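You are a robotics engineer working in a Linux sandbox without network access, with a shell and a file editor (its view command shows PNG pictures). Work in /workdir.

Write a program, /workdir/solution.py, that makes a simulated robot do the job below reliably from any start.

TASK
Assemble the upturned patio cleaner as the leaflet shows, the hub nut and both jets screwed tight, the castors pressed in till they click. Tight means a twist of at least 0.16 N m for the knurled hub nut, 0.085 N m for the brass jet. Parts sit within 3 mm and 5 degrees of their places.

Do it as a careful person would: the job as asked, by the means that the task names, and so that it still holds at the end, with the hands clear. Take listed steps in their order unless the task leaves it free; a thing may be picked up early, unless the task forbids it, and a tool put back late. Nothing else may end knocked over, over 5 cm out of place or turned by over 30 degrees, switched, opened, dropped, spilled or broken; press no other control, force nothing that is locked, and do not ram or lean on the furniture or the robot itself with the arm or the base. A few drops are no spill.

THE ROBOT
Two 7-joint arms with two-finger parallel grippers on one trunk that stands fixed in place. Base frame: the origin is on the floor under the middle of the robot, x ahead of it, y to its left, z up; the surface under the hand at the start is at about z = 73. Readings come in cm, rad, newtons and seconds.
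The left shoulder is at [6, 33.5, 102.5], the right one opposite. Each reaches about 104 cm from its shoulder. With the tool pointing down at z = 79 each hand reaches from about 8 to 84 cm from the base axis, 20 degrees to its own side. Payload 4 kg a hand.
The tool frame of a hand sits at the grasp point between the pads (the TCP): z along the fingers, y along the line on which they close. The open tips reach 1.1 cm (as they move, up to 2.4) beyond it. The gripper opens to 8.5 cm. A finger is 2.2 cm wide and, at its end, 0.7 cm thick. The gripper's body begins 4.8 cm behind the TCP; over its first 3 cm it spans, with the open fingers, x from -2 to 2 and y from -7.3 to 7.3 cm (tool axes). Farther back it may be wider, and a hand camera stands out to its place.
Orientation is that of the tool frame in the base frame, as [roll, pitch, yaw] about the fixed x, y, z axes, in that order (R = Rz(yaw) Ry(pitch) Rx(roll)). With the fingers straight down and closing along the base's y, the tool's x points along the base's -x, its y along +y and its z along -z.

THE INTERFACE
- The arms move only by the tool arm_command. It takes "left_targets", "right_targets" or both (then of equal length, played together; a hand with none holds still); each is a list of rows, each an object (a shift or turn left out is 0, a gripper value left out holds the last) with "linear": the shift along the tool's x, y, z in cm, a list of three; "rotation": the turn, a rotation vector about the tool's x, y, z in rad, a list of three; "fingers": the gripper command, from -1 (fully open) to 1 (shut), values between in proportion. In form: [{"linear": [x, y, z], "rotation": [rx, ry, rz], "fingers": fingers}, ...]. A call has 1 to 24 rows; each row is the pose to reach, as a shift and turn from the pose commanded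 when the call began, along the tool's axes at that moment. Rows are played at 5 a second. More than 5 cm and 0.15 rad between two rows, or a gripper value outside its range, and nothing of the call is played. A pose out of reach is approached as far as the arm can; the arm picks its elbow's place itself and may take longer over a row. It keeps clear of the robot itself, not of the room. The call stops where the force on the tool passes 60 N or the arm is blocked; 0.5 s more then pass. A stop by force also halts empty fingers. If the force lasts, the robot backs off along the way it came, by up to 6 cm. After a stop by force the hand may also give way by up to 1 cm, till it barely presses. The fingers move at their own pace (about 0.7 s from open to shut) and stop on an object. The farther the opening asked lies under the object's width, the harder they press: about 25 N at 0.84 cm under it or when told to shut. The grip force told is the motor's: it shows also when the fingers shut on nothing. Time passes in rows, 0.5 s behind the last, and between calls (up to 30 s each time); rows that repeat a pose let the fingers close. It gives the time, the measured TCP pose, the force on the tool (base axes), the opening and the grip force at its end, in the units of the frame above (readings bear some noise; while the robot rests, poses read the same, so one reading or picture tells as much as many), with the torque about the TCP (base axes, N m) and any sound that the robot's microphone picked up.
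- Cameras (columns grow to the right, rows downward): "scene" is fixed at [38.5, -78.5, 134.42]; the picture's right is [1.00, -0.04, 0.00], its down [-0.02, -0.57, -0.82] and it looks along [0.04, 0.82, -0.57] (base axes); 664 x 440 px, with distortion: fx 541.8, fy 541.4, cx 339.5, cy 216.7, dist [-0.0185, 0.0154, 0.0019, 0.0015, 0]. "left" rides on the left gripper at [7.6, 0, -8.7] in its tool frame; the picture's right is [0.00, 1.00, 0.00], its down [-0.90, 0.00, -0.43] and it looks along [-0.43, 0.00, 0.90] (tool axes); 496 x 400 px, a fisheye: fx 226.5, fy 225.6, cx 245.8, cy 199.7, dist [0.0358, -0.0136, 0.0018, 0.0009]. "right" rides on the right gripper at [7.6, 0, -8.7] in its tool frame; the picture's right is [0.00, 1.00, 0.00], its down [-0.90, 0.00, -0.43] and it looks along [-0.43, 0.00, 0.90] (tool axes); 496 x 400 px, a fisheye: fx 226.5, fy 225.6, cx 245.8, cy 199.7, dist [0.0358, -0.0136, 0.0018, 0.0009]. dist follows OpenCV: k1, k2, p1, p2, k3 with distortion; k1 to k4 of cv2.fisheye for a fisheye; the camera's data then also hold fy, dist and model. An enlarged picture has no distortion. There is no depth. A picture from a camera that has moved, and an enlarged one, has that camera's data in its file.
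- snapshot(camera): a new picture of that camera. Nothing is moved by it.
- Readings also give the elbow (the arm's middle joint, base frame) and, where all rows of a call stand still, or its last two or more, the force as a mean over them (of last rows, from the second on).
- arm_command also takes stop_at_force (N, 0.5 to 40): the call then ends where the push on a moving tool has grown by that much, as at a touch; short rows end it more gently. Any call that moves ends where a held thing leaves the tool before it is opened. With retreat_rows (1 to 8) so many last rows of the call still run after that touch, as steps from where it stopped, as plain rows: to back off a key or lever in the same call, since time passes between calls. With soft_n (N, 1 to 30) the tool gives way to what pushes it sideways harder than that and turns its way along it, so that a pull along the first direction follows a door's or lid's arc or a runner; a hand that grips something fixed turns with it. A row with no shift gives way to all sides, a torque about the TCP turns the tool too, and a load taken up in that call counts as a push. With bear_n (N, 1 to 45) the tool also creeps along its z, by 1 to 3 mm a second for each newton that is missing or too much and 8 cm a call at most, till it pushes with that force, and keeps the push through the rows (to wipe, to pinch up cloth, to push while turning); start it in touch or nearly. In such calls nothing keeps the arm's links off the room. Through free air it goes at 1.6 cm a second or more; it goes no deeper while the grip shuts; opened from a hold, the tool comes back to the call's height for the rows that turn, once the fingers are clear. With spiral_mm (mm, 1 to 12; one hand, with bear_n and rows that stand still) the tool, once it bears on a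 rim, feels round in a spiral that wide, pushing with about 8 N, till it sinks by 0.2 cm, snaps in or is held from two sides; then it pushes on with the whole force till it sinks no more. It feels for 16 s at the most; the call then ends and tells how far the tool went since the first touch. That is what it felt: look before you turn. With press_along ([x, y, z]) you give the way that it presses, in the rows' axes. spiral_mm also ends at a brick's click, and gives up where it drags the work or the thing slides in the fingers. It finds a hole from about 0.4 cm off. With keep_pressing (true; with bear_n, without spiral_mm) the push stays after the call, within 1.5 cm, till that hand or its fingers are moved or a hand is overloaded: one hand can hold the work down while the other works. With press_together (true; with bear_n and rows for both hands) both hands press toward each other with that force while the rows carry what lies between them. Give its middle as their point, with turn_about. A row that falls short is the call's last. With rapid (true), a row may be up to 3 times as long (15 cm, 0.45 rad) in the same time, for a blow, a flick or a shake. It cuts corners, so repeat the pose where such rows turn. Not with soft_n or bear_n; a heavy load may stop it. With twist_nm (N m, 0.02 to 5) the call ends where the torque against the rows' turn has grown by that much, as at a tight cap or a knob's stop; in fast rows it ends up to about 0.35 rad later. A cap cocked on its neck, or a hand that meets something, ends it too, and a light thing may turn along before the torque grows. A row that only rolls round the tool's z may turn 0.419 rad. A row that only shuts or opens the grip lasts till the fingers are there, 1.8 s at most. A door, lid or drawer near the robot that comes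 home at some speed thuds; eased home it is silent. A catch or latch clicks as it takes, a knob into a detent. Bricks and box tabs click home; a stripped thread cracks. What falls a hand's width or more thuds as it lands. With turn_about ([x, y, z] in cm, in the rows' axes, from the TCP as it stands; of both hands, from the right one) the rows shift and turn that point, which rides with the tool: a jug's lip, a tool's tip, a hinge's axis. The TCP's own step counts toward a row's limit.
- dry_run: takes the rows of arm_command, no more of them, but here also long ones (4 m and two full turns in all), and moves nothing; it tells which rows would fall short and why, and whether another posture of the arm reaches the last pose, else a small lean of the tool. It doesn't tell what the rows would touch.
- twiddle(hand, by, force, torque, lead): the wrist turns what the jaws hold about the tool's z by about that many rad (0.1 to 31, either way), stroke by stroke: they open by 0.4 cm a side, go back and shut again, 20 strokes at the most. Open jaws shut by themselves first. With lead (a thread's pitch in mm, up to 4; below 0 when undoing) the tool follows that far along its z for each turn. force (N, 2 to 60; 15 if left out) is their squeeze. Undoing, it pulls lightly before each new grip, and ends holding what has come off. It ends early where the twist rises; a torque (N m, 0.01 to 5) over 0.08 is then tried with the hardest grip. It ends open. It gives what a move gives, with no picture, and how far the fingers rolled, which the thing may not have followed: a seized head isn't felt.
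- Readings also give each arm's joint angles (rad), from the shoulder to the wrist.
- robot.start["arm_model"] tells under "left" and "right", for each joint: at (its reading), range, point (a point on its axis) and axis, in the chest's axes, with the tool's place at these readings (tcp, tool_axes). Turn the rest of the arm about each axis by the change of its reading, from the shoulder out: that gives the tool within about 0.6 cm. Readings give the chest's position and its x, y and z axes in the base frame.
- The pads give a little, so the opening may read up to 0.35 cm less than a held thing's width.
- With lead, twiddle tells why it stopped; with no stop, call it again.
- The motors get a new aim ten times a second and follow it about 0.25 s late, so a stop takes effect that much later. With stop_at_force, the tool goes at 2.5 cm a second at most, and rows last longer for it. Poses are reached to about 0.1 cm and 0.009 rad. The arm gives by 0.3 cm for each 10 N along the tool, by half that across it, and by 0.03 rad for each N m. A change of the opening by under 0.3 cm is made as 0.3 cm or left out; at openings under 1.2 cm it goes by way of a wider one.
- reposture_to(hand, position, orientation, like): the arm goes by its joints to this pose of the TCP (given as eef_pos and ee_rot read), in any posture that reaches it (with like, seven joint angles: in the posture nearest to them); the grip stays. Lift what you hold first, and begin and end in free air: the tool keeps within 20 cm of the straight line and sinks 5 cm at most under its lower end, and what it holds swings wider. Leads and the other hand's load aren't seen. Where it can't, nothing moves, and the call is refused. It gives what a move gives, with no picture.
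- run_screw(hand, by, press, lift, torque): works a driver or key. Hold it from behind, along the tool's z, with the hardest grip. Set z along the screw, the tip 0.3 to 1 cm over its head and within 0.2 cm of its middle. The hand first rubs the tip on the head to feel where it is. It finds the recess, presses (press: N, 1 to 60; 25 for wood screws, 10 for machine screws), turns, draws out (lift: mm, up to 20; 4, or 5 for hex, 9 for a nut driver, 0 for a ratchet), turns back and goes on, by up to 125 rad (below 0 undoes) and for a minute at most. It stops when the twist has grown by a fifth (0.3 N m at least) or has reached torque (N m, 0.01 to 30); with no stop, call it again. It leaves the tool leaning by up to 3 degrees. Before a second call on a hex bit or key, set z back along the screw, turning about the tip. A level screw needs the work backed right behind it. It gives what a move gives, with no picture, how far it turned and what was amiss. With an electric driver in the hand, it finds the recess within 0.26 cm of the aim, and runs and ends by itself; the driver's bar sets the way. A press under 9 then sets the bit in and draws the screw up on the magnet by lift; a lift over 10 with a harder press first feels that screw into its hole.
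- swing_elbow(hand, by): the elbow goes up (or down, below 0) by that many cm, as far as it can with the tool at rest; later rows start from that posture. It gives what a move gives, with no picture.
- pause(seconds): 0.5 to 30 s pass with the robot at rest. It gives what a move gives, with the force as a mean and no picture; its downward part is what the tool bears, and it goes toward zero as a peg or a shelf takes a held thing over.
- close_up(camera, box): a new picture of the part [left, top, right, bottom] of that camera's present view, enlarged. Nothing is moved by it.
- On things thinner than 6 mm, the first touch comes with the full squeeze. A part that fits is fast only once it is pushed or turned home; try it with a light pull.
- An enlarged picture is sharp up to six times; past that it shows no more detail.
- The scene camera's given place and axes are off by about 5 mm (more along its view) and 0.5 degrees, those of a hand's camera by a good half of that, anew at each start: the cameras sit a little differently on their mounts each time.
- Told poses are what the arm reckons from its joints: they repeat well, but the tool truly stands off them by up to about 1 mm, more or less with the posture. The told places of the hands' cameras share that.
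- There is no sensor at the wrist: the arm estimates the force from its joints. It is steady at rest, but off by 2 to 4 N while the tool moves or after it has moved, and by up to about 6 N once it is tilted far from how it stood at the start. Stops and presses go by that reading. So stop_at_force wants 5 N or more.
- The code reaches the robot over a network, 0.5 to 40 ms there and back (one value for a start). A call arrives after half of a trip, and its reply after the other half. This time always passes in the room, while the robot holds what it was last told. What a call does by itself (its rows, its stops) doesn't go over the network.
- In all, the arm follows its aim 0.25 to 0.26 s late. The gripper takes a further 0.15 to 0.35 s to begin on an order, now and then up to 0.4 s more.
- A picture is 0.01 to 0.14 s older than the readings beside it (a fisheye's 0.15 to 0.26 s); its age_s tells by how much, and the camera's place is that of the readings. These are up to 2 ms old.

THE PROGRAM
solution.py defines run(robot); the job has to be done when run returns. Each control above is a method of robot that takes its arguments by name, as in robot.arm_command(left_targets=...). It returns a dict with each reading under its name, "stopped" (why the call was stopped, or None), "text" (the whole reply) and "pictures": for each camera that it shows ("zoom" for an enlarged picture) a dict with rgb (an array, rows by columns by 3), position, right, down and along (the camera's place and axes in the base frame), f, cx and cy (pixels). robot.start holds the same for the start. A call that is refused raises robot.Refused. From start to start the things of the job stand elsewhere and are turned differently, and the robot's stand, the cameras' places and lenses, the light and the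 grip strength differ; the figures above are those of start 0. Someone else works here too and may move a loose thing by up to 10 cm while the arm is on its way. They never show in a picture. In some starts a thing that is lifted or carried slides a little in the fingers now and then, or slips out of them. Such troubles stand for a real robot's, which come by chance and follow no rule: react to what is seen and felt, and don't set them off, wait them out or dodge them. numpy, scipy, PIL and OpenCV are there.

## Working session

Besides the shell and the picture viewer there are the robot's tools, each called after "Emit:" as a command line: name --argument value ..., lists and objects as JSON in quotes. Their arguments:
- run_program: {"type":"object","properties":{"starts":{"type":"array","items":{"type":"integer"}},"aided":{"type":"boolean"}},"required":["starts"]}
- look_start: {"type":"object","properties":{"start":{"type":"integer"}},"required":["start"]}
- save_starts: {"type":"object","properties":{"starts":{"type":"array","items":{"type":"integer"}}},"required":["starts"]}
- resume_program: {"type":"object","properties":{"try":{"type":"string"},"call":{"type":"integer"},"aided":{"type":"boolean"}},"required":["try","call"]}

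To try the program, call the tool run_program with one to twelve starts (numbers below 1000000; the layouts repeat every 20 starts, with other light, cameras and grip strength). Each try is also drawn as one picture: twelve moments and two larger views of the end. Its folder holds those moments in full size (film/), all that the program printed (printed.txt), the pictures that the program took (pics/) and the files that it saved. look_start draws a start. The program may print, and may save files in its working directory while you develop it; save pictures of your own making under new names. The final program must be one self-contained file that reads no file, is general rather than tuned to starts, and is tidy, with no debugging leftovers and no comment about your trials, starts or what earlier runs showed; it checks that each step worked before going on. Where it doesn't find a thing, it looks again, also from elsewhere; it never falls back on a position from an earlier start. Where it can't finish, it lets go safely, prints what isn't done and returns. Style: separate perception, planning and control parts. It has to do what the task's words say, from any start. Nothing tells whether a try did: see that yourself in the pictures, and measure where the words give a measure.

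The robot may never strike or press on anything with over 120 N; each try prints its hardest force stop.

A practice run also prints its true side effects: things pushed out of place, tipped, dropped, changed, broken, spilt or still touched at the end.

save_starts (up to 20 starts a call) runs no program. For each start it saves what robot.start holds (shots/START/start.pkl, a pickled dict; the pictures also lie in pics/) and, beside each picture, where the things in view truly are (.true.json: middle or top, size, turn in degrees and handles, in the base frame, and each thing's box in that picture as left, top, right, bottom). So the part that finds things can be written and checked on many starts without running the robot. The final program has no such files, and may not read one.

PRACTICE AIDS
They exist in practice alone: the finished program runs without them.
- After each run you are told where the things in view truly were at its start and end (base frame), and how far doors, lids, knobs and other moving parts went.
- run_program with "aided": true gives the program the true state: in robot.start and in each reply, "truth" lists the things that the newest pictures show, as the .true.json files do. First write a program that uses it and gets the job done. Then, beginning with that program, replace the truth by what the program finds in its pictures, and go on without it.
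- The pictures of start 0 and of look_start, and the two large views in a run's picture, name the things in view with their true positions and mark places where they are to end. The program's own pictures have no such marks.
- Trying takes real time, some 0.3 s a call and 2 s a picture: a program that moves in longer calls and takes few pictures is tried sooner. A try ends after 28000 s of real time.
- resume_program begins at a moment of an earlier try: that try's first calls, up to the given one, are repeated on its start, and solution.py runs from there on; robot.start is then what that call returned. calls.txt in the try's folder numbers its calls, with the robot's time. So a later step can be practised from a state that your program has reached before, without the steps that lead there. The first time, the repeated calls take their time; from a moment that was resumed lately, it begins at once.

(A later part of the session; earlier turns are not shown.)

```bash
cd /workdir; cat src/e_perception.py src/f_kinematics.py
```

```text
# ======================================================================================
# Perception: finding the things
# ======================================================================================

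def find_mount(views, tool):
    """How a hand's camera sits off its told place, from pictures of its own fingers."""
    told = views[0].pose
    fingers = Shape(Strokes(apply(inverse(told) @ tool, FINGER_LINES)))
    offsets = grid(span(-0.8, 0.8, 0.07), span(-0.8, 0.8, 0.07), span(-1.2, 1.2, 0.15)) @ told[:3, :3].T
    guess = shift(*offsets[scan(fingers, told, views, offsets, 0.05, spacing=0.25).argmax()]) @ told
    seen = refine(fingers, guess, views, held_to((0.3, 0.3, 0.5), (0.003, 0.003, 0.003), told),
                  (0.05, 0.03, 0.02, 0.015), anchor=told)
    return inverse(seen) @ told, match(fingers, seen, views)


@dataclasses.dataclass(eq=False)
class Thing:
    kind: Kind
    pose: np.ndarray
    score: float = 1.0

    @property
    def middle(self):
        return apply(self.pose, self.kind.middle)

    @property
    def screen(self):
        return self.kind.shape, self.pose

    def away(self, point):
        """The level distance of its middle from a point."""
        return math.hypot(*(self.middle - point)[:2])


def best_views(views, point, count):
    """The views that show a point, the largest and steepest first."""
    showing = [view for view in views if view.shows(point + 1.5 * np.c_[ring(1, 4), np.zeros(4)]).all()]
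    return sorted(showing, key=lambda view: (10 + math.hypot(*(view.eye - point)[:2])) / view.focal)[:count]


def settle(kind, pose, views, screens=(), reaches=(0.15, 0.1, 0.06, 0.04, 0.025), doubt=0.4):
    """The resting thing that the pictures show at or near this pose."""
    stiffness = held_to((doubt, doubt, 0.02 + kind.wobble), (kind.wobble, kind.wobble, 0.3))
    spacing = min(0.3, 0.05 * kind.radius)
    pose = refine(kind.shape, pose, views, stiffness, reaches, screens, spacing, pivot=kind.middle)
    tinted = tint_shares(kind, pose, views, np.zeros((1, 3)), screens)[0]
    return Thing(kind, pose, match(kind.shape, pose, views, screens, spacing) * min(1.0, tinted / 0.5))


def search(kind, views, tiles, reach, screens=(), count=1):
    """Things of a kind that rest within reach of the tiles' centres, the surest first."""
    steps = span(-reach, reach, 0.2 if kind.radius < 5 else 0.3)
    offsets = grid(steps, steps, [0.0])
    around = grid(*[span(-reach - 1.5, reach + 1.5, 0.25)] * 2, [1.2])
    guesses = []
    for centre in tiles:
        near = best_views(views, centre, count)
        if sum(sample(view.tints[kind.tint], view.project(centre + around)).sum() for view in near) < 4:
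            continue
        for rest in [*kind.rests, *kind.perches]:
            pose = shift(*centre) @ rest
            likely = offsets[tint_shares(kind, pose, near, offsets) > (0.35 if kind.radius < 5 else 0.6)]
            if len(likely):
                scores = scan(kind.shape, pose, near, likely, 0.16, spacing=min(0.6, 0.1 * kind.radius))
                guesses.append(Thing(kind, shift(*likely[scores.argmax()]) @ pose, scores.max()))
    tried, found = [], []
    for guess in sorted(guesses, key=lambda thing: -thing.score):
        rivals = [other for other in tried if other.away(guess.middle) < 0.7 * kind.radius]
        if guess.score > 0.2 and len(tried) < 60 and len(rivals) < 6 and all(
                guess.score > 0.7 * other.score for other in rivals):
            tried.append(guess)
            found.append(settle(kind, guess.pose, best_views(views, guess.middle, count), screens))
    return distinct(found)


def distinct(things):
    """The surest first, and none that overlaps a surer one."""
    kept = []
    for thing in sorted(things, key=lambda thing: -thing.score):
        if all(thing.away(other.middle) > min(2.0, thing.kind.radius) for other in kept):
            kept.append(thing)
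    return kept


def find_deck(views, tiles):
    """The deck, but for the quarter turns that its four sockets leave open."""
    for bowl in search(ROUND_OF_DECK, views, tiles, 4.0, count=4)[:1]:
        for deck in search(DECK, views, [bowl.pose[:3, 3]], 0.0, count=4)[:1]:
            if deck.score > 0.3:
                return deck
    return None


def find_held(kind, expected, tool, view):
    """The part between the fingers, which may have slid or swung on the pads from its expected pose."""
    offsets = grid(span(-1.2, 1.2, 0.1), [0.0], span(-1.2, 1.2, 0.1)) @ tool[:3, :3].T
    stiffness = held_to((0.4, 0.12, 0.4), (0.04, 0.15, 0.1), tool)
    pads = shift(*apply(tool, (0, 0, 1.6)))

    def fitted(guess):
        pose = refine(kind.shape, guess, [view], stiffness, (0.1, 0.06, 0.04, 0.025, 0.015, 0.015), spacing=0.08,
                      pivot=kind.grips[0].place[:3, 3])
        return Thing(kind, pose, match(kind.shape, pose, [view], spacing=0.08))

    best = fitted(expected)
    if best.score < 0.62:
        guesses = []
        for pitch, roll in itertools.product(span(-0.6, 0.6, 0.15), (-0.5, -0.25, 0.0, 0.25, 0.5)):
            pose = pads @ turn(*pitch * tool[:3, 1]) @ inverse(pads) @ expected @ turn(z=roll)
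            scores = scan(kind.shape, pose, [view], offsets, 0.08, spacing=0.2)
            guesses.append(Thing(kind, shift(*offsets[scores.argmax()]) @ pose, scores.max()))
        guesses.sort(key=lambda thing: -thing.score)
        best = max([best, *(fitted(guess.pose) for guess in guesses[:5])], key=lambda thing: thing.score)
    return best


def find_near(shape, expected, pivot, view, screens, reach):
    """The pose and match of a level shape that lies within reach of its expected pose."""
    offsets = grid(span(-reach, reach, 0.08), span(-reach, reach, 0.08), [0.0])
    scores = scan(shape, expected, [view], offsets, 0.06, screens, 0.15)
    pose = refine(shape, shift(*offsets[scores.argmax()]) @ expected, [view],
                  held_to((0.3, 0.3, 0.1), (0.006, 0.006, 0.02)), (0.08, 0.05, 0.03, 0.02, 0.015), screens, 0.1,
                  pivot=pivot)
    return pose, match(shape, pose, [view], screens, 0.1)


MAP_CORNER = np.array([0.0, -70.0])
MAP_CELL = 0.2
MAP_SIZE = (500, 700)
LEAFLET_SLOPE = 1.45
LEAFLET_TOP = 28.0


def map_cells(points):
    cells = np.clip((points[..., :2] - MAP_CORNER) / MAP_CELL, 0, np.subtract(MAP_SIZE, 1)).astype(int)
    return cells[..., 0], cells[..., 1]


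def disc(radius):
    return cv2.getStructuringElement(cv2.MORPH_ELLIPSE, (2 * round(radius) + 1,) * 2)


def find_clutter(views, things):
    """Upper bounds for the heights of all else on the table: what no picture shows to be free air."""
    step = 2
    cell = step * MAP_CELL
    cells = MAP_CORNER + grid(*(np.arange(size // step) + 0.5 for size in MAP_SIZE)) * cell
    known = [apply(thing.pose, Shape(solid).edges(100 * UP, 1.0)[0])
             for thing in things for solid in thing.kind.shape.solids]

    def carved(standing, height, masks):
        kept = np.flatnonzero(standing)
        for view, busy in zip(views, masks):
            points = np.c_[cells[kept], np.full(len(kept), TABLE + height)]
            kept = kept[~view.shows(points) | (sample(busy, view.project(points)) > 0)]
        left = np.zeros(len(cells), np.uint8)
        left[kept] = 1
        return left.reshape(-1, MAP_SIZE[1] // step)

    covered = [1 - view.tints["table"] for view in views]
    for view, busy in zip(views, covered):
        for points in known:
            view.paint(busy, points, 0, 0.9)
    standing = cv2.morphologyEx(carved(np.ones(len(cells)), 0.2, covered), cv2.MORPH_CLOSE, disc(0.8 / cell))
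    standing = cv2.morphologyEx(standing, cv2.MORPH_OPEN, disc(0.8 / cell))
    free, heights = standing == 0, 1.3 * standing
    tall = [cv2.morphologyEx(busy & ~view.tints["brass"], cv2.MORPH_OPEN, disc(3))
            for view, busy in zip(views, covered)]
    for low, high in itertools.pairwise((1.3, 2.5, 4.0, 6.0, 8.0, 10.0, 12.0)):
        standing = carved(standing, low, tall)
        heights[cv2.morphologyEx(standing, cv2.MORPH_CLOSE, disc(1.5 / cell)) > 0] = high
    seen = free.any(0)
    heights[:int(np.median(free.argmax(0)[seen])) + 2] = 1.5
    far_edge = np.where(seen, len(free) - free[::-1].argmax(0), len(free))
    behind = (np.arange(len(free))[:, None] - far_edge + 1) * cell
    heights = np.where(behind > 0, np.minimum(LEAFLET_SLOPE * behind, LEAFLET_TOP), heights)
    return heights.repeat(step, 0).repeat(step, 1).astype(np.float32)


def tiles_over(low, high, reach):
    return grid(*(np.arange(start + reach, end + reach, 2 * reach) for start, end in zip(low, high)), [TABLE])


class Bench:
    """What is known of the things on the table."""

    AREA = ((18.0, -45.0), (76.0, 51.0))

    def __init__(self):
        self.deck = None
        self.rack = []
        self.loose = []
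        self.fitted = {}
        self.key_votes = 0.0
        self.clutter = np.zeros(MAP_SIZE, np.float32)

    @property
    def things(self):
        if self.deck is None:
            return []
        fitted = [Thing(seat.kind, self.deck.pose @ pose) for seat, pose in self.fitted.items()]
        return [self.deck, *self.rack, *fitted, *self.loose]

    def ground(self, point):
        """The height of what a loose part would rest on there."""
        return TABLE + DECK_FLOOR * (self.deck.away(point) < DECK_WALL)

    def assembly(self, without=None):
        """The hub, the sockets and the parts fitted so far, as one shape in the deck's frame."""
        parts = (seat.kind.shape.placed(pose) for seat, pose in self.fitted.items() if seat is not without)
        return Shape(CUP, KEY, STUD, *itertools.chain(*SOCKETS, *parts))

    def place_deck(self, views, tiles):
        """Find the deck among these tiles; tells whether it was there."""
        deck = find_deck(views, tiles)
        if deck is None:
            return False
        self.deck, self.key_votes = deck, 0.0
        for view in best_views(views, deck.pose[:3, 3], 3):
            self.vote_on_key(find_near(self.assembly(), self.deck.pose, (0, 0, 3), view, [], 0.5)[0], view)
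        return True

    def vote_on_key(self, pose, view, screens=()):
        """Weigh this picture's word on which way the spindle's key points; tells whether that changed."""
        hub = Shape(CUP, KEY, STUD, *self.assembly().solids[3 + 2 * len(SOCKETS):])
        self.key_votes += match(hub, pose, [view], screens) - match(hub, pose @ turn(z=QUARTER), [view], screens)
        if self.key_votes >= 0:
            return False
        self.deck.pose, self.key_votes = self.deck.pose @ turn(z=QUARTER), -self.key_votes
        return True

    def update(self, wide, close, wanted):
        """Find everything anew in a survey's wide and close pictures; wanted counts the loose parts by kind."""
        if not self.place_deck(wide, tiles_over(*self.AREA, 4.0)):
            return False
        if not self.rack:
            self.rack = [rack for rack in search(RACK, wide, tiles_over(*self.AREA, 6.0), 6.0)[:1] if rack.score > 0.5]
        self.loose = []
        for kind, count in wanted.items():
            self.loose += self.find_loose(kind, count, wide if kind is BAR else close)
        self.clutter = find_clutter(wide, self.things)
        return True

    def find_loose(self, kind, count, views):
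        reach = 6.0 if kind is BAR else 3.0
        screens = [thing.screen for thing in self.things if thing not in self.loose]
        taken = [thing for thing in self.things if thing.kind is kind]
        inside = self.deck.pose[:3, 3] + tiles_over((-12, -12), (12, 12), reach) + (DECK_FLOOR - TABLE) * UP
        found = []
        for tiles in ([tile for tile in tiles_over(*self.AREA, reach) if self.deck.away(tile) > 11 - reach], inside):
            if len(found) < count:
                found = distinct(found + [
                    thing for thing in search(kind, views, tiles, reach, screens)
                    if thing.score > (0.4 if kind is BAR else 0.45) and all(
                        thing.away(other.middle) > 2.0 for other in taken)])
        return found[:count]


# ======================================================================================
# Planning
# ======================================================================================

class Kinematics:
    """One arm's joints. All methods work on many postures at once."""

    def __init__(self, model, chest):
        self.at = np.array(model["at"])
        self.limits = np.array(model["range"])
        self.points = apply(chest, model["point"])
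        self.axes = unit(np.array(model["axis"])) @ chest[:3, :3].T
        self.tool = chest @ frame(model["tcp"], Rotation.from_matrix(np.transpose(model["tool_axes"])).as_matrix())
        self.easy = np.array([0.0, 0.6, -0.45, 1.6, 0.3, 1.1, 0.0])

    def forward(self, joints):
        """The tool's poses, and a point on each joint's axis with that axis."""
        count = len(joints)
        axes, origin = np.tile(np.eye(3), (count, 1, 1)), np.zeros((count, 3))
        points, directions = np.empty((count, 7, 3)), np.empty((count, 7, 3))
        for joint, (point, axis) in enumerate(zip(self.points, self.axes)):
            points[:, joint], directions[:, joint] = axes @ point + origin, axes @ axis
            angle = (joints[:, joint] - self.at[joint])[:, None, None]
            cross = np.cross(np.eye(3), axis)
            axes = axes @ (np.eye(3) + np.sin(angle) * cross + (1 - np.cos(angle)) * (cross @ cross))
            origin = points[:, joint] - axes @ point
        poses = np.tile(np.eye(4), (count, 1, 1))
        poses[:, :3, :3], poses[:, :3, 3] = axes @ self.tool[:3, :3], axes @ self.tool[:3, 3] + origin
        return poses, points, directions

    def margin(self, joints):
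        """How far the joint nearest its end is from it."""
        return np.minimum(joints - self.limits[:, 0], self.limits[:, 1] - joints).min(-1)

    def solve(self, targets, start=None):
        """Postures for these poses, and the joints' margins (below 0 where out of reach).

        With a start they are the postures nearest to it, else easy ones with the elbow up.
        """
        targets = np.asarray(targets)
        joints = np.tile(self.easy, (len(targets), 1)) if start is None else start + np.zeros((len(targets), 1))
        rounds = 36 if start is None else 10
        for remaining in range(rounds, 0, -1):
            poses, points, axes = self.forward(joints)
            error = np.c_[(targets[:, :3, 3] - poses[:, :3, 3]) / 30,
                          Rotation.from_matrix(targets[:, :3, :3] @ poses[:, :3, :3].transpose(0, 2, 1)).as_rotvec()]
            slopes = np.concatenate([np.cross(axes, poses[:, None, :3, 3] - points) / 30, axes], 2)
            drift = np.zeros_like(joints)
            if start is None:
                drift[:, 6] = (error[:, 3:] * axes[:, 6]).sum(1)
                if remaining > 4:
                    squeeze = (np.maximum(self.limits[:, 0] + 0.5 - joints, 0)
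                               - np.maximum(joints - self.limits[:, 1] + 0.5, 0))
                    drift += 0.9 * squeeze + (self.easy - joints) * (0, 0.1, 0.2, 0, 0.05, 0, 0)
            remainder = error - np.einsum("nj,njk->nk", drift, slopes)
            gram = slopes.transpose(0, 2, 1) @ slopes + 1e-3 * np.eye(6)
            step = drift + (slopes @ np.linalg.solve(gram, remainder[..., None]))[..., 0]
            joints[:, :6] += step[:, :6] / np.maximum(1, abs(step[:, :6]).max(1, keepdims=True) / 0.35)
            joints[:, 6] += step[:, 6]
            if start is None:
                joints[:, 6] = wrap(joints[:, 6])
        return joints, np.where(np.linalg.norm(error, axis=1) < 0.01, self.margin(joints), -1.0)
```

```bash
cd /workdir; cat src/g_planning.py src/h_control.py
```

```text
HOVER = 9.5
PAD_CLEARANCE = 0.16
WRIST = 31.0
EYE = (7.6, 0.0, -8.7)


@dataclasses.dataclass(eq=False)
class Goal:
    """A pose to leave a part in: on a seat, or on the table if there is none."""

    pose: np.ndarray
    seat: Seat = None
    cost: float = 0.0


@dataclasses.dataclass(eq=False)
class Grasp:
    """The tool's pose in a part's frame, the part's width there, and how much wider the fingers open."""

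    tool: np.ndarray
    width: float
    cost: float = 0.0
    spare: float = 1.4


@dataclasses.dataclass(eq=False)
class Move:
    arm: object
    part: Thing
    grasp: Grasp
    goal: Goal
    cost: float


def trailing_yaw(deck):
    """The castors' yaw in the deck's frame: along the bar, wheels to the right as in the leaflet."""
    return 0.0 if deck.pose[1, 0] > 0 else math.pi


def seat_goals(deck, seats):
    goals = []
    for seat in seats:
        for index, yaw in enumerate(yaws(2 if seat.kind is BAR else 24)):
            pose = deck.pose @ seat.place @ turn(z=trailing_yaw(deck)) @ yaw
            goals.append(Goal(pose, seat, 0.3 if seat.kind is CASTOR and index else 0.0))
    return goals


def pad_place(grip, axes, floors):
    """Where across and along the fingers the pads cover most of a grip's faces, and how well.

    axes is the tool's frame at the grip's middle; floors lists poses of the part with a height to stay above.
    """
    places = grid(span(-1.0, 1.0, 0.05), [0.0], span(-0.3, 1.6, 0.05))
    corners = grid((-PAD_HALF_WIDTH, PAD_HALF_WIDTH), (-grip.width / 2 - 1.0, grip.width / 2 + 1.0), [0.0])
    for pose, floor in floors:
        places = places[apply(pose @ axes, places)[:, 2] + (corners @ (pose @ axes)[2, :3]).min() >= floor]
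    if not len(places):
        return None, 0.0
    half_x, half_z = grip.patch
    faces = apply(inverse(axes) @ grip.place, grid(np.linspace(-half_x, half_x, 5), [0.0],
                                                   np.linspace(-half_z, half_z, 5)))
    inside = np.minimum(PAD_HALF_WIDTH - abs(faces[:, 0] - places[:, :1]), places[:, 2:] - faces[:, 2])
    cover = np.clip(inside + 0.1, 0, 0.7).mean(1) / 0.7 - 0.03 * abs(places[:, 0]) - 0.01 * places[:, 2]
    return places[cover.argmax()], cover.max()


def grasps(part, ground, goal):
    """The ways to hold a part that keep the pads clear where it lies and in the goal's attitude."""
    kind = part.kind
    floors = [(part.pose, ground + PAD_CLEARANCE), (goal, TABLE + PAD_CLEARANCE), (np.eye(4), kind.keep_off)]
    for grip, side in itertools.product(kind.grips, (1, -1)):
        across = side * (part.pose @ grip.place)[:3, 1]
        if abs(across[2]) > 0.4:
            continue
        down = unit(across * across[2] - UP)
        upright = frame(apply(part.pose, grip.place[:3, 3]), np.c_[np.cross(across, down), across, down])
        for tilt in kind.tilts:
            axes = inverse(part.pose) @ upright @ turn(y=tilt)
            if (goal @ axes)[2, 2] > -0.5:
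                continue
            place, cover = pad_place(grip, axes, floors)
            if cover > 0.15:
                tool = axes @ shift(*place) @ shift(z=-tip_depth(grip.width))
                yield Grasp(tool, grip.width, 2 * (1 - cover))


class Relief:
    """Heights over the table of what a hand has to keep off."""

    def __init__(self, things, clutter, spared=()):
        heights = np.zeros(MAP_SIZE, np.float32)
        for thing in things:
            points = apply(thing.pose, thing.kind.shape.cloud)
            np.maximum.at(heights, map_cells(points), (points[:, 2] - TABLE).astype(np.float32))
        self.everything = cv2.dilate(np.maximum(heights, clutter), disc(1.0 / MAP_CELL))
        for point in spared:
            cv2.circle(heights, tuple(int(cell) for cell in map_cells(point))[::-1], round(2.35 / MAP_CELL), 0.0, -1)
        self.tight = cv2.dilate(heights, disc(0.2 / MAP_CELL))
        self.roomy = cv2.dilate(heights, disc(0.8 / MAP_CELL))
        self.clutter = cv2.dilate(clutter, disc(0.4 / MAP_CELL))

    def costs(self, points):
        """For each set of points: infinite if it touches something, else more the less room it has."""
        cells, heights = map_cells(points), points[..., 2] - TABLE
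        tight, roomy, clutter = ((layer[cells] - heights).max(-1) for layer in (self.tight, self.roomy, self.clutter))
        return np.where(tight > -0.04, np.inf, 1.5 * np.clip(roomy, 0, 1) + 2.0 * np.clip(clutter, 0, 4))

    def headroom(self, points):
        return (points[..., 2] - TABLE - self.everything[map_cells(points)]).min()


def spread(poses, points):
    """The points as carried by each of the poses."""
    return points @ poses[:, :3, :3].transpose(0, 2, 1) + poses[:, None, :3, 3]


class Planner:
    """Chooses arms, grasps and ways for one state of the bench."""

    def __init__(self, bench, without=None, seats=()):
        self.bench = bench
        self.relief = Relief([thing for thing in bench.things if thing is not without], bench.clutter,
                             [apply(bench.deck.pose, seat.place[:3, 3]) for seat in seats])
        self.placings = {}

    def costs(self, arm, tools, *gaps):
        """The cost of coming straight down to each of these tool poses; infinite where that can't be done."""
        tools = np.array(tools)
        costs = self.relief.costs(spread(tools, hand_points(*(round(gap, 1) for gap in gaps))))
        wrists = tools[:, :3, 3] - WRIST * tools[:, :3, 2]
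        costs[(wrists[:, 0] < 18) | (arm.sign * wrists[:, 1] < -36)] = np.inf
        free = np.flatnonzero(np.isfinite(costs))
        if len(free):
            above = shift(z=HOVER) @ tools[free]
            joints, margin = arm.kinematics.solve(above)
            margin = np.minimum(margin, arm.kinematics.solve(tools[free], joints)[1])
            eyes = spread(above, np.array([EYE]))[:, 0] - tools[free, :3, 3]
            steepness = np.arccos(unit(eyes)[:, 2])
            costs[free] += (np.where(margin < 0.12, np.inf, 3 * np.maximum(0.5 - margin, 0))
                            + 0.5 * (1 + tools[free, 2, 2]) + 0.6 * np.maximum(steepness - 0.6, 0)
                            + 0.04 * abs(joints - arm.joints).sum(1)
                            + 0.01 * np.maximum(-arm.sign * wrists[free, 1], 0))
        return costs

    def placing(self, arm, grasp, goals):
        """The best goal for a part held in this grasp, and its cost."""
        key = (arm.side, (grasp.tool.round(2) + 0.0).tobytes(), id(goals))
        if key not in self.placings:
            tools = [raised(goal.pose @ grasp.tool, goal.seat.slack if goal.seat else 0.0) for goal in goals]
            costs = self.costs(arm, tools, grasp.width, grasp.width + 1.0) + [goal.cost for goal in goals]
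            self.placings[key] = (goals[costs.argmin()], costs.min(), goals)
        return self.placings[key][:2]

    def transfer(self, arms, part, goals):
        """The cheapest way to take a part to one of the goals in one go, or None."""
        options = list(grasps(part, self.bench.ground(part.middle), goals[0].pose))
        moves = []
        for arm, (spare, extra) in itertools.product(arms if options else (), ((1.4, 0.0), (0.7, 0.7))):
            if any(move.cost < 1.5 + extra for move in moves if move.arm is arm):
                continue
            width = max(grasp.width for grasp in options)
            costs = self.costs(arm, [part.pose @ grasp.tool for grasp in options], width, width + spare)
            costs += [grasp.cost + extra + 0.2 * arm.parked for grasp in options]
            for index in np.argsort(costs)[:6]:
                if np.isfinite(costs[index]):
                    goal, cost = self.placing(arm, options[index], goals)
                    grasp = dataclasses.replace(options[index], spare=spare)
                    moves.append(Move(arm, part, grasp, goal, costs[index] + cost))
        return min((move for move in moves if np.isfinite(move.cost)), key=lambda move: move.cost, default=None)

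    def free_spots(self, kind, near):
        """Places on the table with room for a part, the roomiest and nearest first."""
        room = cv2.distanceTransform((self.relief.everything == 0).astype(np.uint8), cv2.DIST_L2, 5) * MAP_CELL
        spots = grid(span(26, 64, 1.0), span(-32, 36, 1.0), [TABLE])
        spots = spots[room[map_cells(spots)] > kind.radius + 0.3]
        worth = np.minimum(room[map_cells(spots)], kind.radius + 4) - 0.05 * np.linalg.norm(spots - near, axis=1)
        chosen = []
        for spot in spots[np.argsort(-worth)]:
            if len(chosen) < 5 and all(np.linalg.norm(spot - other) > 10 for other in chosen):
                chosen.append(spot)
        return chosen

    def stopovers(self, arms, part, goals):
        """Poses on the table from which the part can go straight to a goal, each with the cost of that."""
        likeness = [np.dot(rest[2, :3], part.pose[2, :3]) for rest in part.kind.rests]
        rests = [rest for rest, like in zip(part.kind.rests, likeness) if like > max(likeness) - 1e-6]
        found = []
        for spot in self.free_spots(part.kind, part.middle):
            for rest in rests[::math.ceil(len(rests) / 8)]:
                onward = self.transfer(arms, Thing(part.kind, shift(*spot) @ rest), goals)
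                if onward:
                    found.append(Goal(onward.part.pose, cost=onward.cost))
            if len(found) >= 6:
                break
        return found

    def route(self, arm, target):
        """How far to rise before crossing to a pose, and the postures to cross through; None if out of reach."""
        points = np.vstack([hand_points(round(arm.gap, 1)), arm.load_points()])
        best = None
        for height in (0.0, 12.0, 17.0, 22.0, 28.0):
            rises = [max(0.0, TABLE + height - apply(pose, points)[:, 2].min()) for pose in (arm.pose, target)]
            start, start_margin = arm.kinematics.solve([raised(arm.pose, rises[0])], arm.joints)
            end, end_margin = arm.kinematics.solve([raised(target, rises[1])])
            if min(start_margin[0], end_margin[0]) < 0:
                continue
            headroom = self.relief.headroom(spread(arm.kinematics.forward(np.linspace(start[0], end[0], 30))[0], points))
            ends = min(self.relief.headroom(apply(pose, points)) for pose in (arm.pose, target))
            if best is None or headroom > best[0] + 0.5:
                steps = max(1, math.ceil(abs(end - start)[0, :6].max() / 0.7))
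                best = headroom, rises, np.linspace(start[0], end[0], steps + 1)[1:]
            if headroom > min(2.0, ends - 0.3):
                break
        return best and best[1:]


# ======================================================================================
# Control
# ======================================================================================

class Setback(Exception):
    """A step didn't go as planned. If the bench may have changed, it has to be looked over again."""

    def __init__(self, reason, changed=True):
        super().__init__(reason)
        self.changed = changed


class Link:
    """The robot's controls, its newest readings and the clicks heard."""

    def __init__(self, robot):
        self.robot = robot
        self.readings = robot.start
        self.still = False
        self.clicks = 0

    def call(self, control, **arguments):
        try:
            reply = getattr(self.robot, control)(**arguments)
        except self.robot.Refused as refusal:
            raise Setback(f"{control} was refused: {refusal}", changed=False) from refusal
        if control != "close_up":
            self.readings, self.still = reply, control == "pause"
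        self.clicks += any("heard" in line and ("snap" in line or "click" in line)
                           for line in reply["text"].splitlines())
        return reply


@dataclasses.dataclass(eq=False)
class Load:
    kind: Kind
    grasp: Grasp
    origin: np.ndarray


class Arm:
    """One arm with its gripper and camera."""

    def __init__(self, link, side):
        start = link.readings
        self.link, self.side, self.sign = link, side, 1 if side == "left" else -1
        chest = frame(start["chest position"], Rotation.from_matrix(np.transpose(start["chest axes"])).as_matrix())
        self.kinematics = Kinematics(start["arm_model"][side], chest)
        self.lens = start["pictures"][side]
        self.camera = inverse(self.pose) @ camera_pose(self.lens)
        self.mount, self.mount_match = np.eye(4), 0.0
        self.load = None
        self.parked = False

    def reading(self, name):
        return self.link.readings[f"{self.side}_{name}"]

    @property
    def pose(self):
        return frame(self.reading("eef_pos"), Rotation.from_euler("xyz", self.reading("ee_rot")).as_matrix())

    @property
    def joints(self):
        return np.array(self.reading("joint angles"))

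    @property
    def gap(self):
        return self.reading("finger_gap")

    @property
    def held(self):
        """The part in the fingers, where it is believed to be."""
        return Thing(self.load.kind, self.pose @ inverse(self.load.grasp.tool))

    def load_points(self):
        if self.load is None:
            return np.zeros((0, 3))
        return apply(inverse(self.load.grasp.tool), self.load.kind.shape.cloud[::7])

    def move(self, control, **arguments):
        """Make a call that moves this arm, and notice if its load is gone."""
        reply = self.link.call(control, **arguments)
        self.parked = False
        if self.load and self.gap < self.load.grasp.width - 0.7:
            name, self.load = self.load.kind.name, None
            raise Setback(f"the {name} left the fingers")
        return reply

    def play(self, rows, **options):
        return self.move("arm_command", **{f"{self.side}_targets": rows}, **options)

    def line(self, target, step=2.5, touch=None, about=None):
        """Go straight to a pose; tells whether a touch of that many newtons, or anything else, stopped it."""
        pivot = np.eye(4) if about is None else shift(*apply(inverse(self.pose), about))
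        options = {"stop_at_force": touch} if touch else {}
        if about is not None:
            options["turn_about"] = pivot[:3, 3].tolist()
        for _ in range(8):
            way = inverse(self.pose @ pivot) @ target @ pivot
            linear, spin = way[:3, 3], rotation_vector(way)
            count = max(1, math.ceil(max(np.linalg.norm(linear) / step, np.linalg.norm(spin) / 0.12)))
            rows = [{"linear": (linear * share).tolist(), "rotation": (spin * share).tolist()}
                    for share in np.arange(1, min(count, 23) + 1) / count]
            if self.play(rows + rows[-1:], **options)["stopped"]:
                return True
            if count <= 23:
                break
        return False

    def reach(self, target, step=2.5, touch=12.0):
        """Go straight to a pose through what should be free air."""
        if self.line(target, step, touch):
            raise Setback(f"the {self.side} hand was stopped: {self.link.readings['stopped']}")
        if distance(self.pose, target) > 0.6:
            raise Setback(f"the {self.side} hand fell short", changed=False)

    def rise(self, height):
        if height > 0.05:
            self.line(raised(self.pose, height), 2.0)

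    def cross(self, rises, postures, target):
        """Follow a planned route: up, through the postures, and down to the pose."""
        self.rise(rises[0])
        poses = [*self.kinematics.forward(postures)[0][:-1], raised(target, rises[1])]
        for pose, joints in zip(poses, postures):
            reply = self.move("reposture_to", hand=self.side, position=pose[:3, 3].tolist(), like=joints.tolist(),
                              orientation=Rotation.from_matrix(pose[:3, :3]).as_euler("xyz").tolist())
            if reply["stopped"]:
                raise Setback(f"the {self.side} arm was stopped: {reply['stopped']}")
        if rises[1] > 0:
            self.reach(target)

    def set_gap(self, gap):
        if gap > self.gap + 0.3:
            self.load = None
        if abs(gap - self.gap) > 0.2:
            self.play([{"fingers": float(np.clip(1 - 2 * gap / OPEN, -1, 1))}] * 2)

    def bear(self, force, rows, spiral=None):
        """Push straight down with this force, first feeling round for a hole if a spiral's width is given."""
        options = {"spiral_mm": spiral} if spiral else {}
        return self.play([{"linear": [0.0, 0.0, 0.0]}] * rows, bear_n=force,
                         press_along=(-self.pose[2, :3]).tolist(), **options)

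    def twiddle(self, angle, twist):
        """Screw what is between the fingers by up to this angle; tells whether the twist was reached."""
        self.load = None
        reply = self.move("twiddle", hand=self.side, by=angle, torque=twist, lead=math.copysign(THREAD_LEAD_MM, angle))
        return "rose to the torque" in (reply["stopped"] or "")

    def look(self, point, radius, covers=()):
        """An enlarged picture of what lies within a radius of a point."""
        if not self.link.still:
            self.link.call("pause", seconds=0.5)
        local = apply(inverse(self.pose @ self.camera @ self.mount), point)
        middle = (self.lens["cx"], self.lens["cy"]) + self.lens["f"] * unit(local[:2]) * math.acos(unit(local)[2])
        half = max(30.0, self.lens["f"] * math.atan2(radius, np.linalg.norm(local)))
        size = np.array(self.lens["rgb"].shape[1::-1])
        middle = np.clip(middle, half, size - half)
        box = [int(value) for value in (*(middle - half), *(middle + half))]
        picture = self.link.call("close_up", camera=self.side, box=box)["pictures"]["zoom"]
        return View(picture, self.mount, [*covers, *(apply(self.pose, corners) for corners in finger_corners(self.gap))])

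    def calibrate(self):
        """Find how the camera sits on the hand from pictures of the open fingers."""
        views = [self.look(apply(self.pose, (0, side * 4.6, 0.3)), 2.6) for side in (-1, 1)]
        for view in views:
            view.pose = view.pose @ inverse(self.mount)
            view.clear[3:-3, 3:-3] = 1
        mount, score = find_mount(views, self.pose)
        if score > self.mount_match:
            self.mount, self.mount_match = mount, score
```

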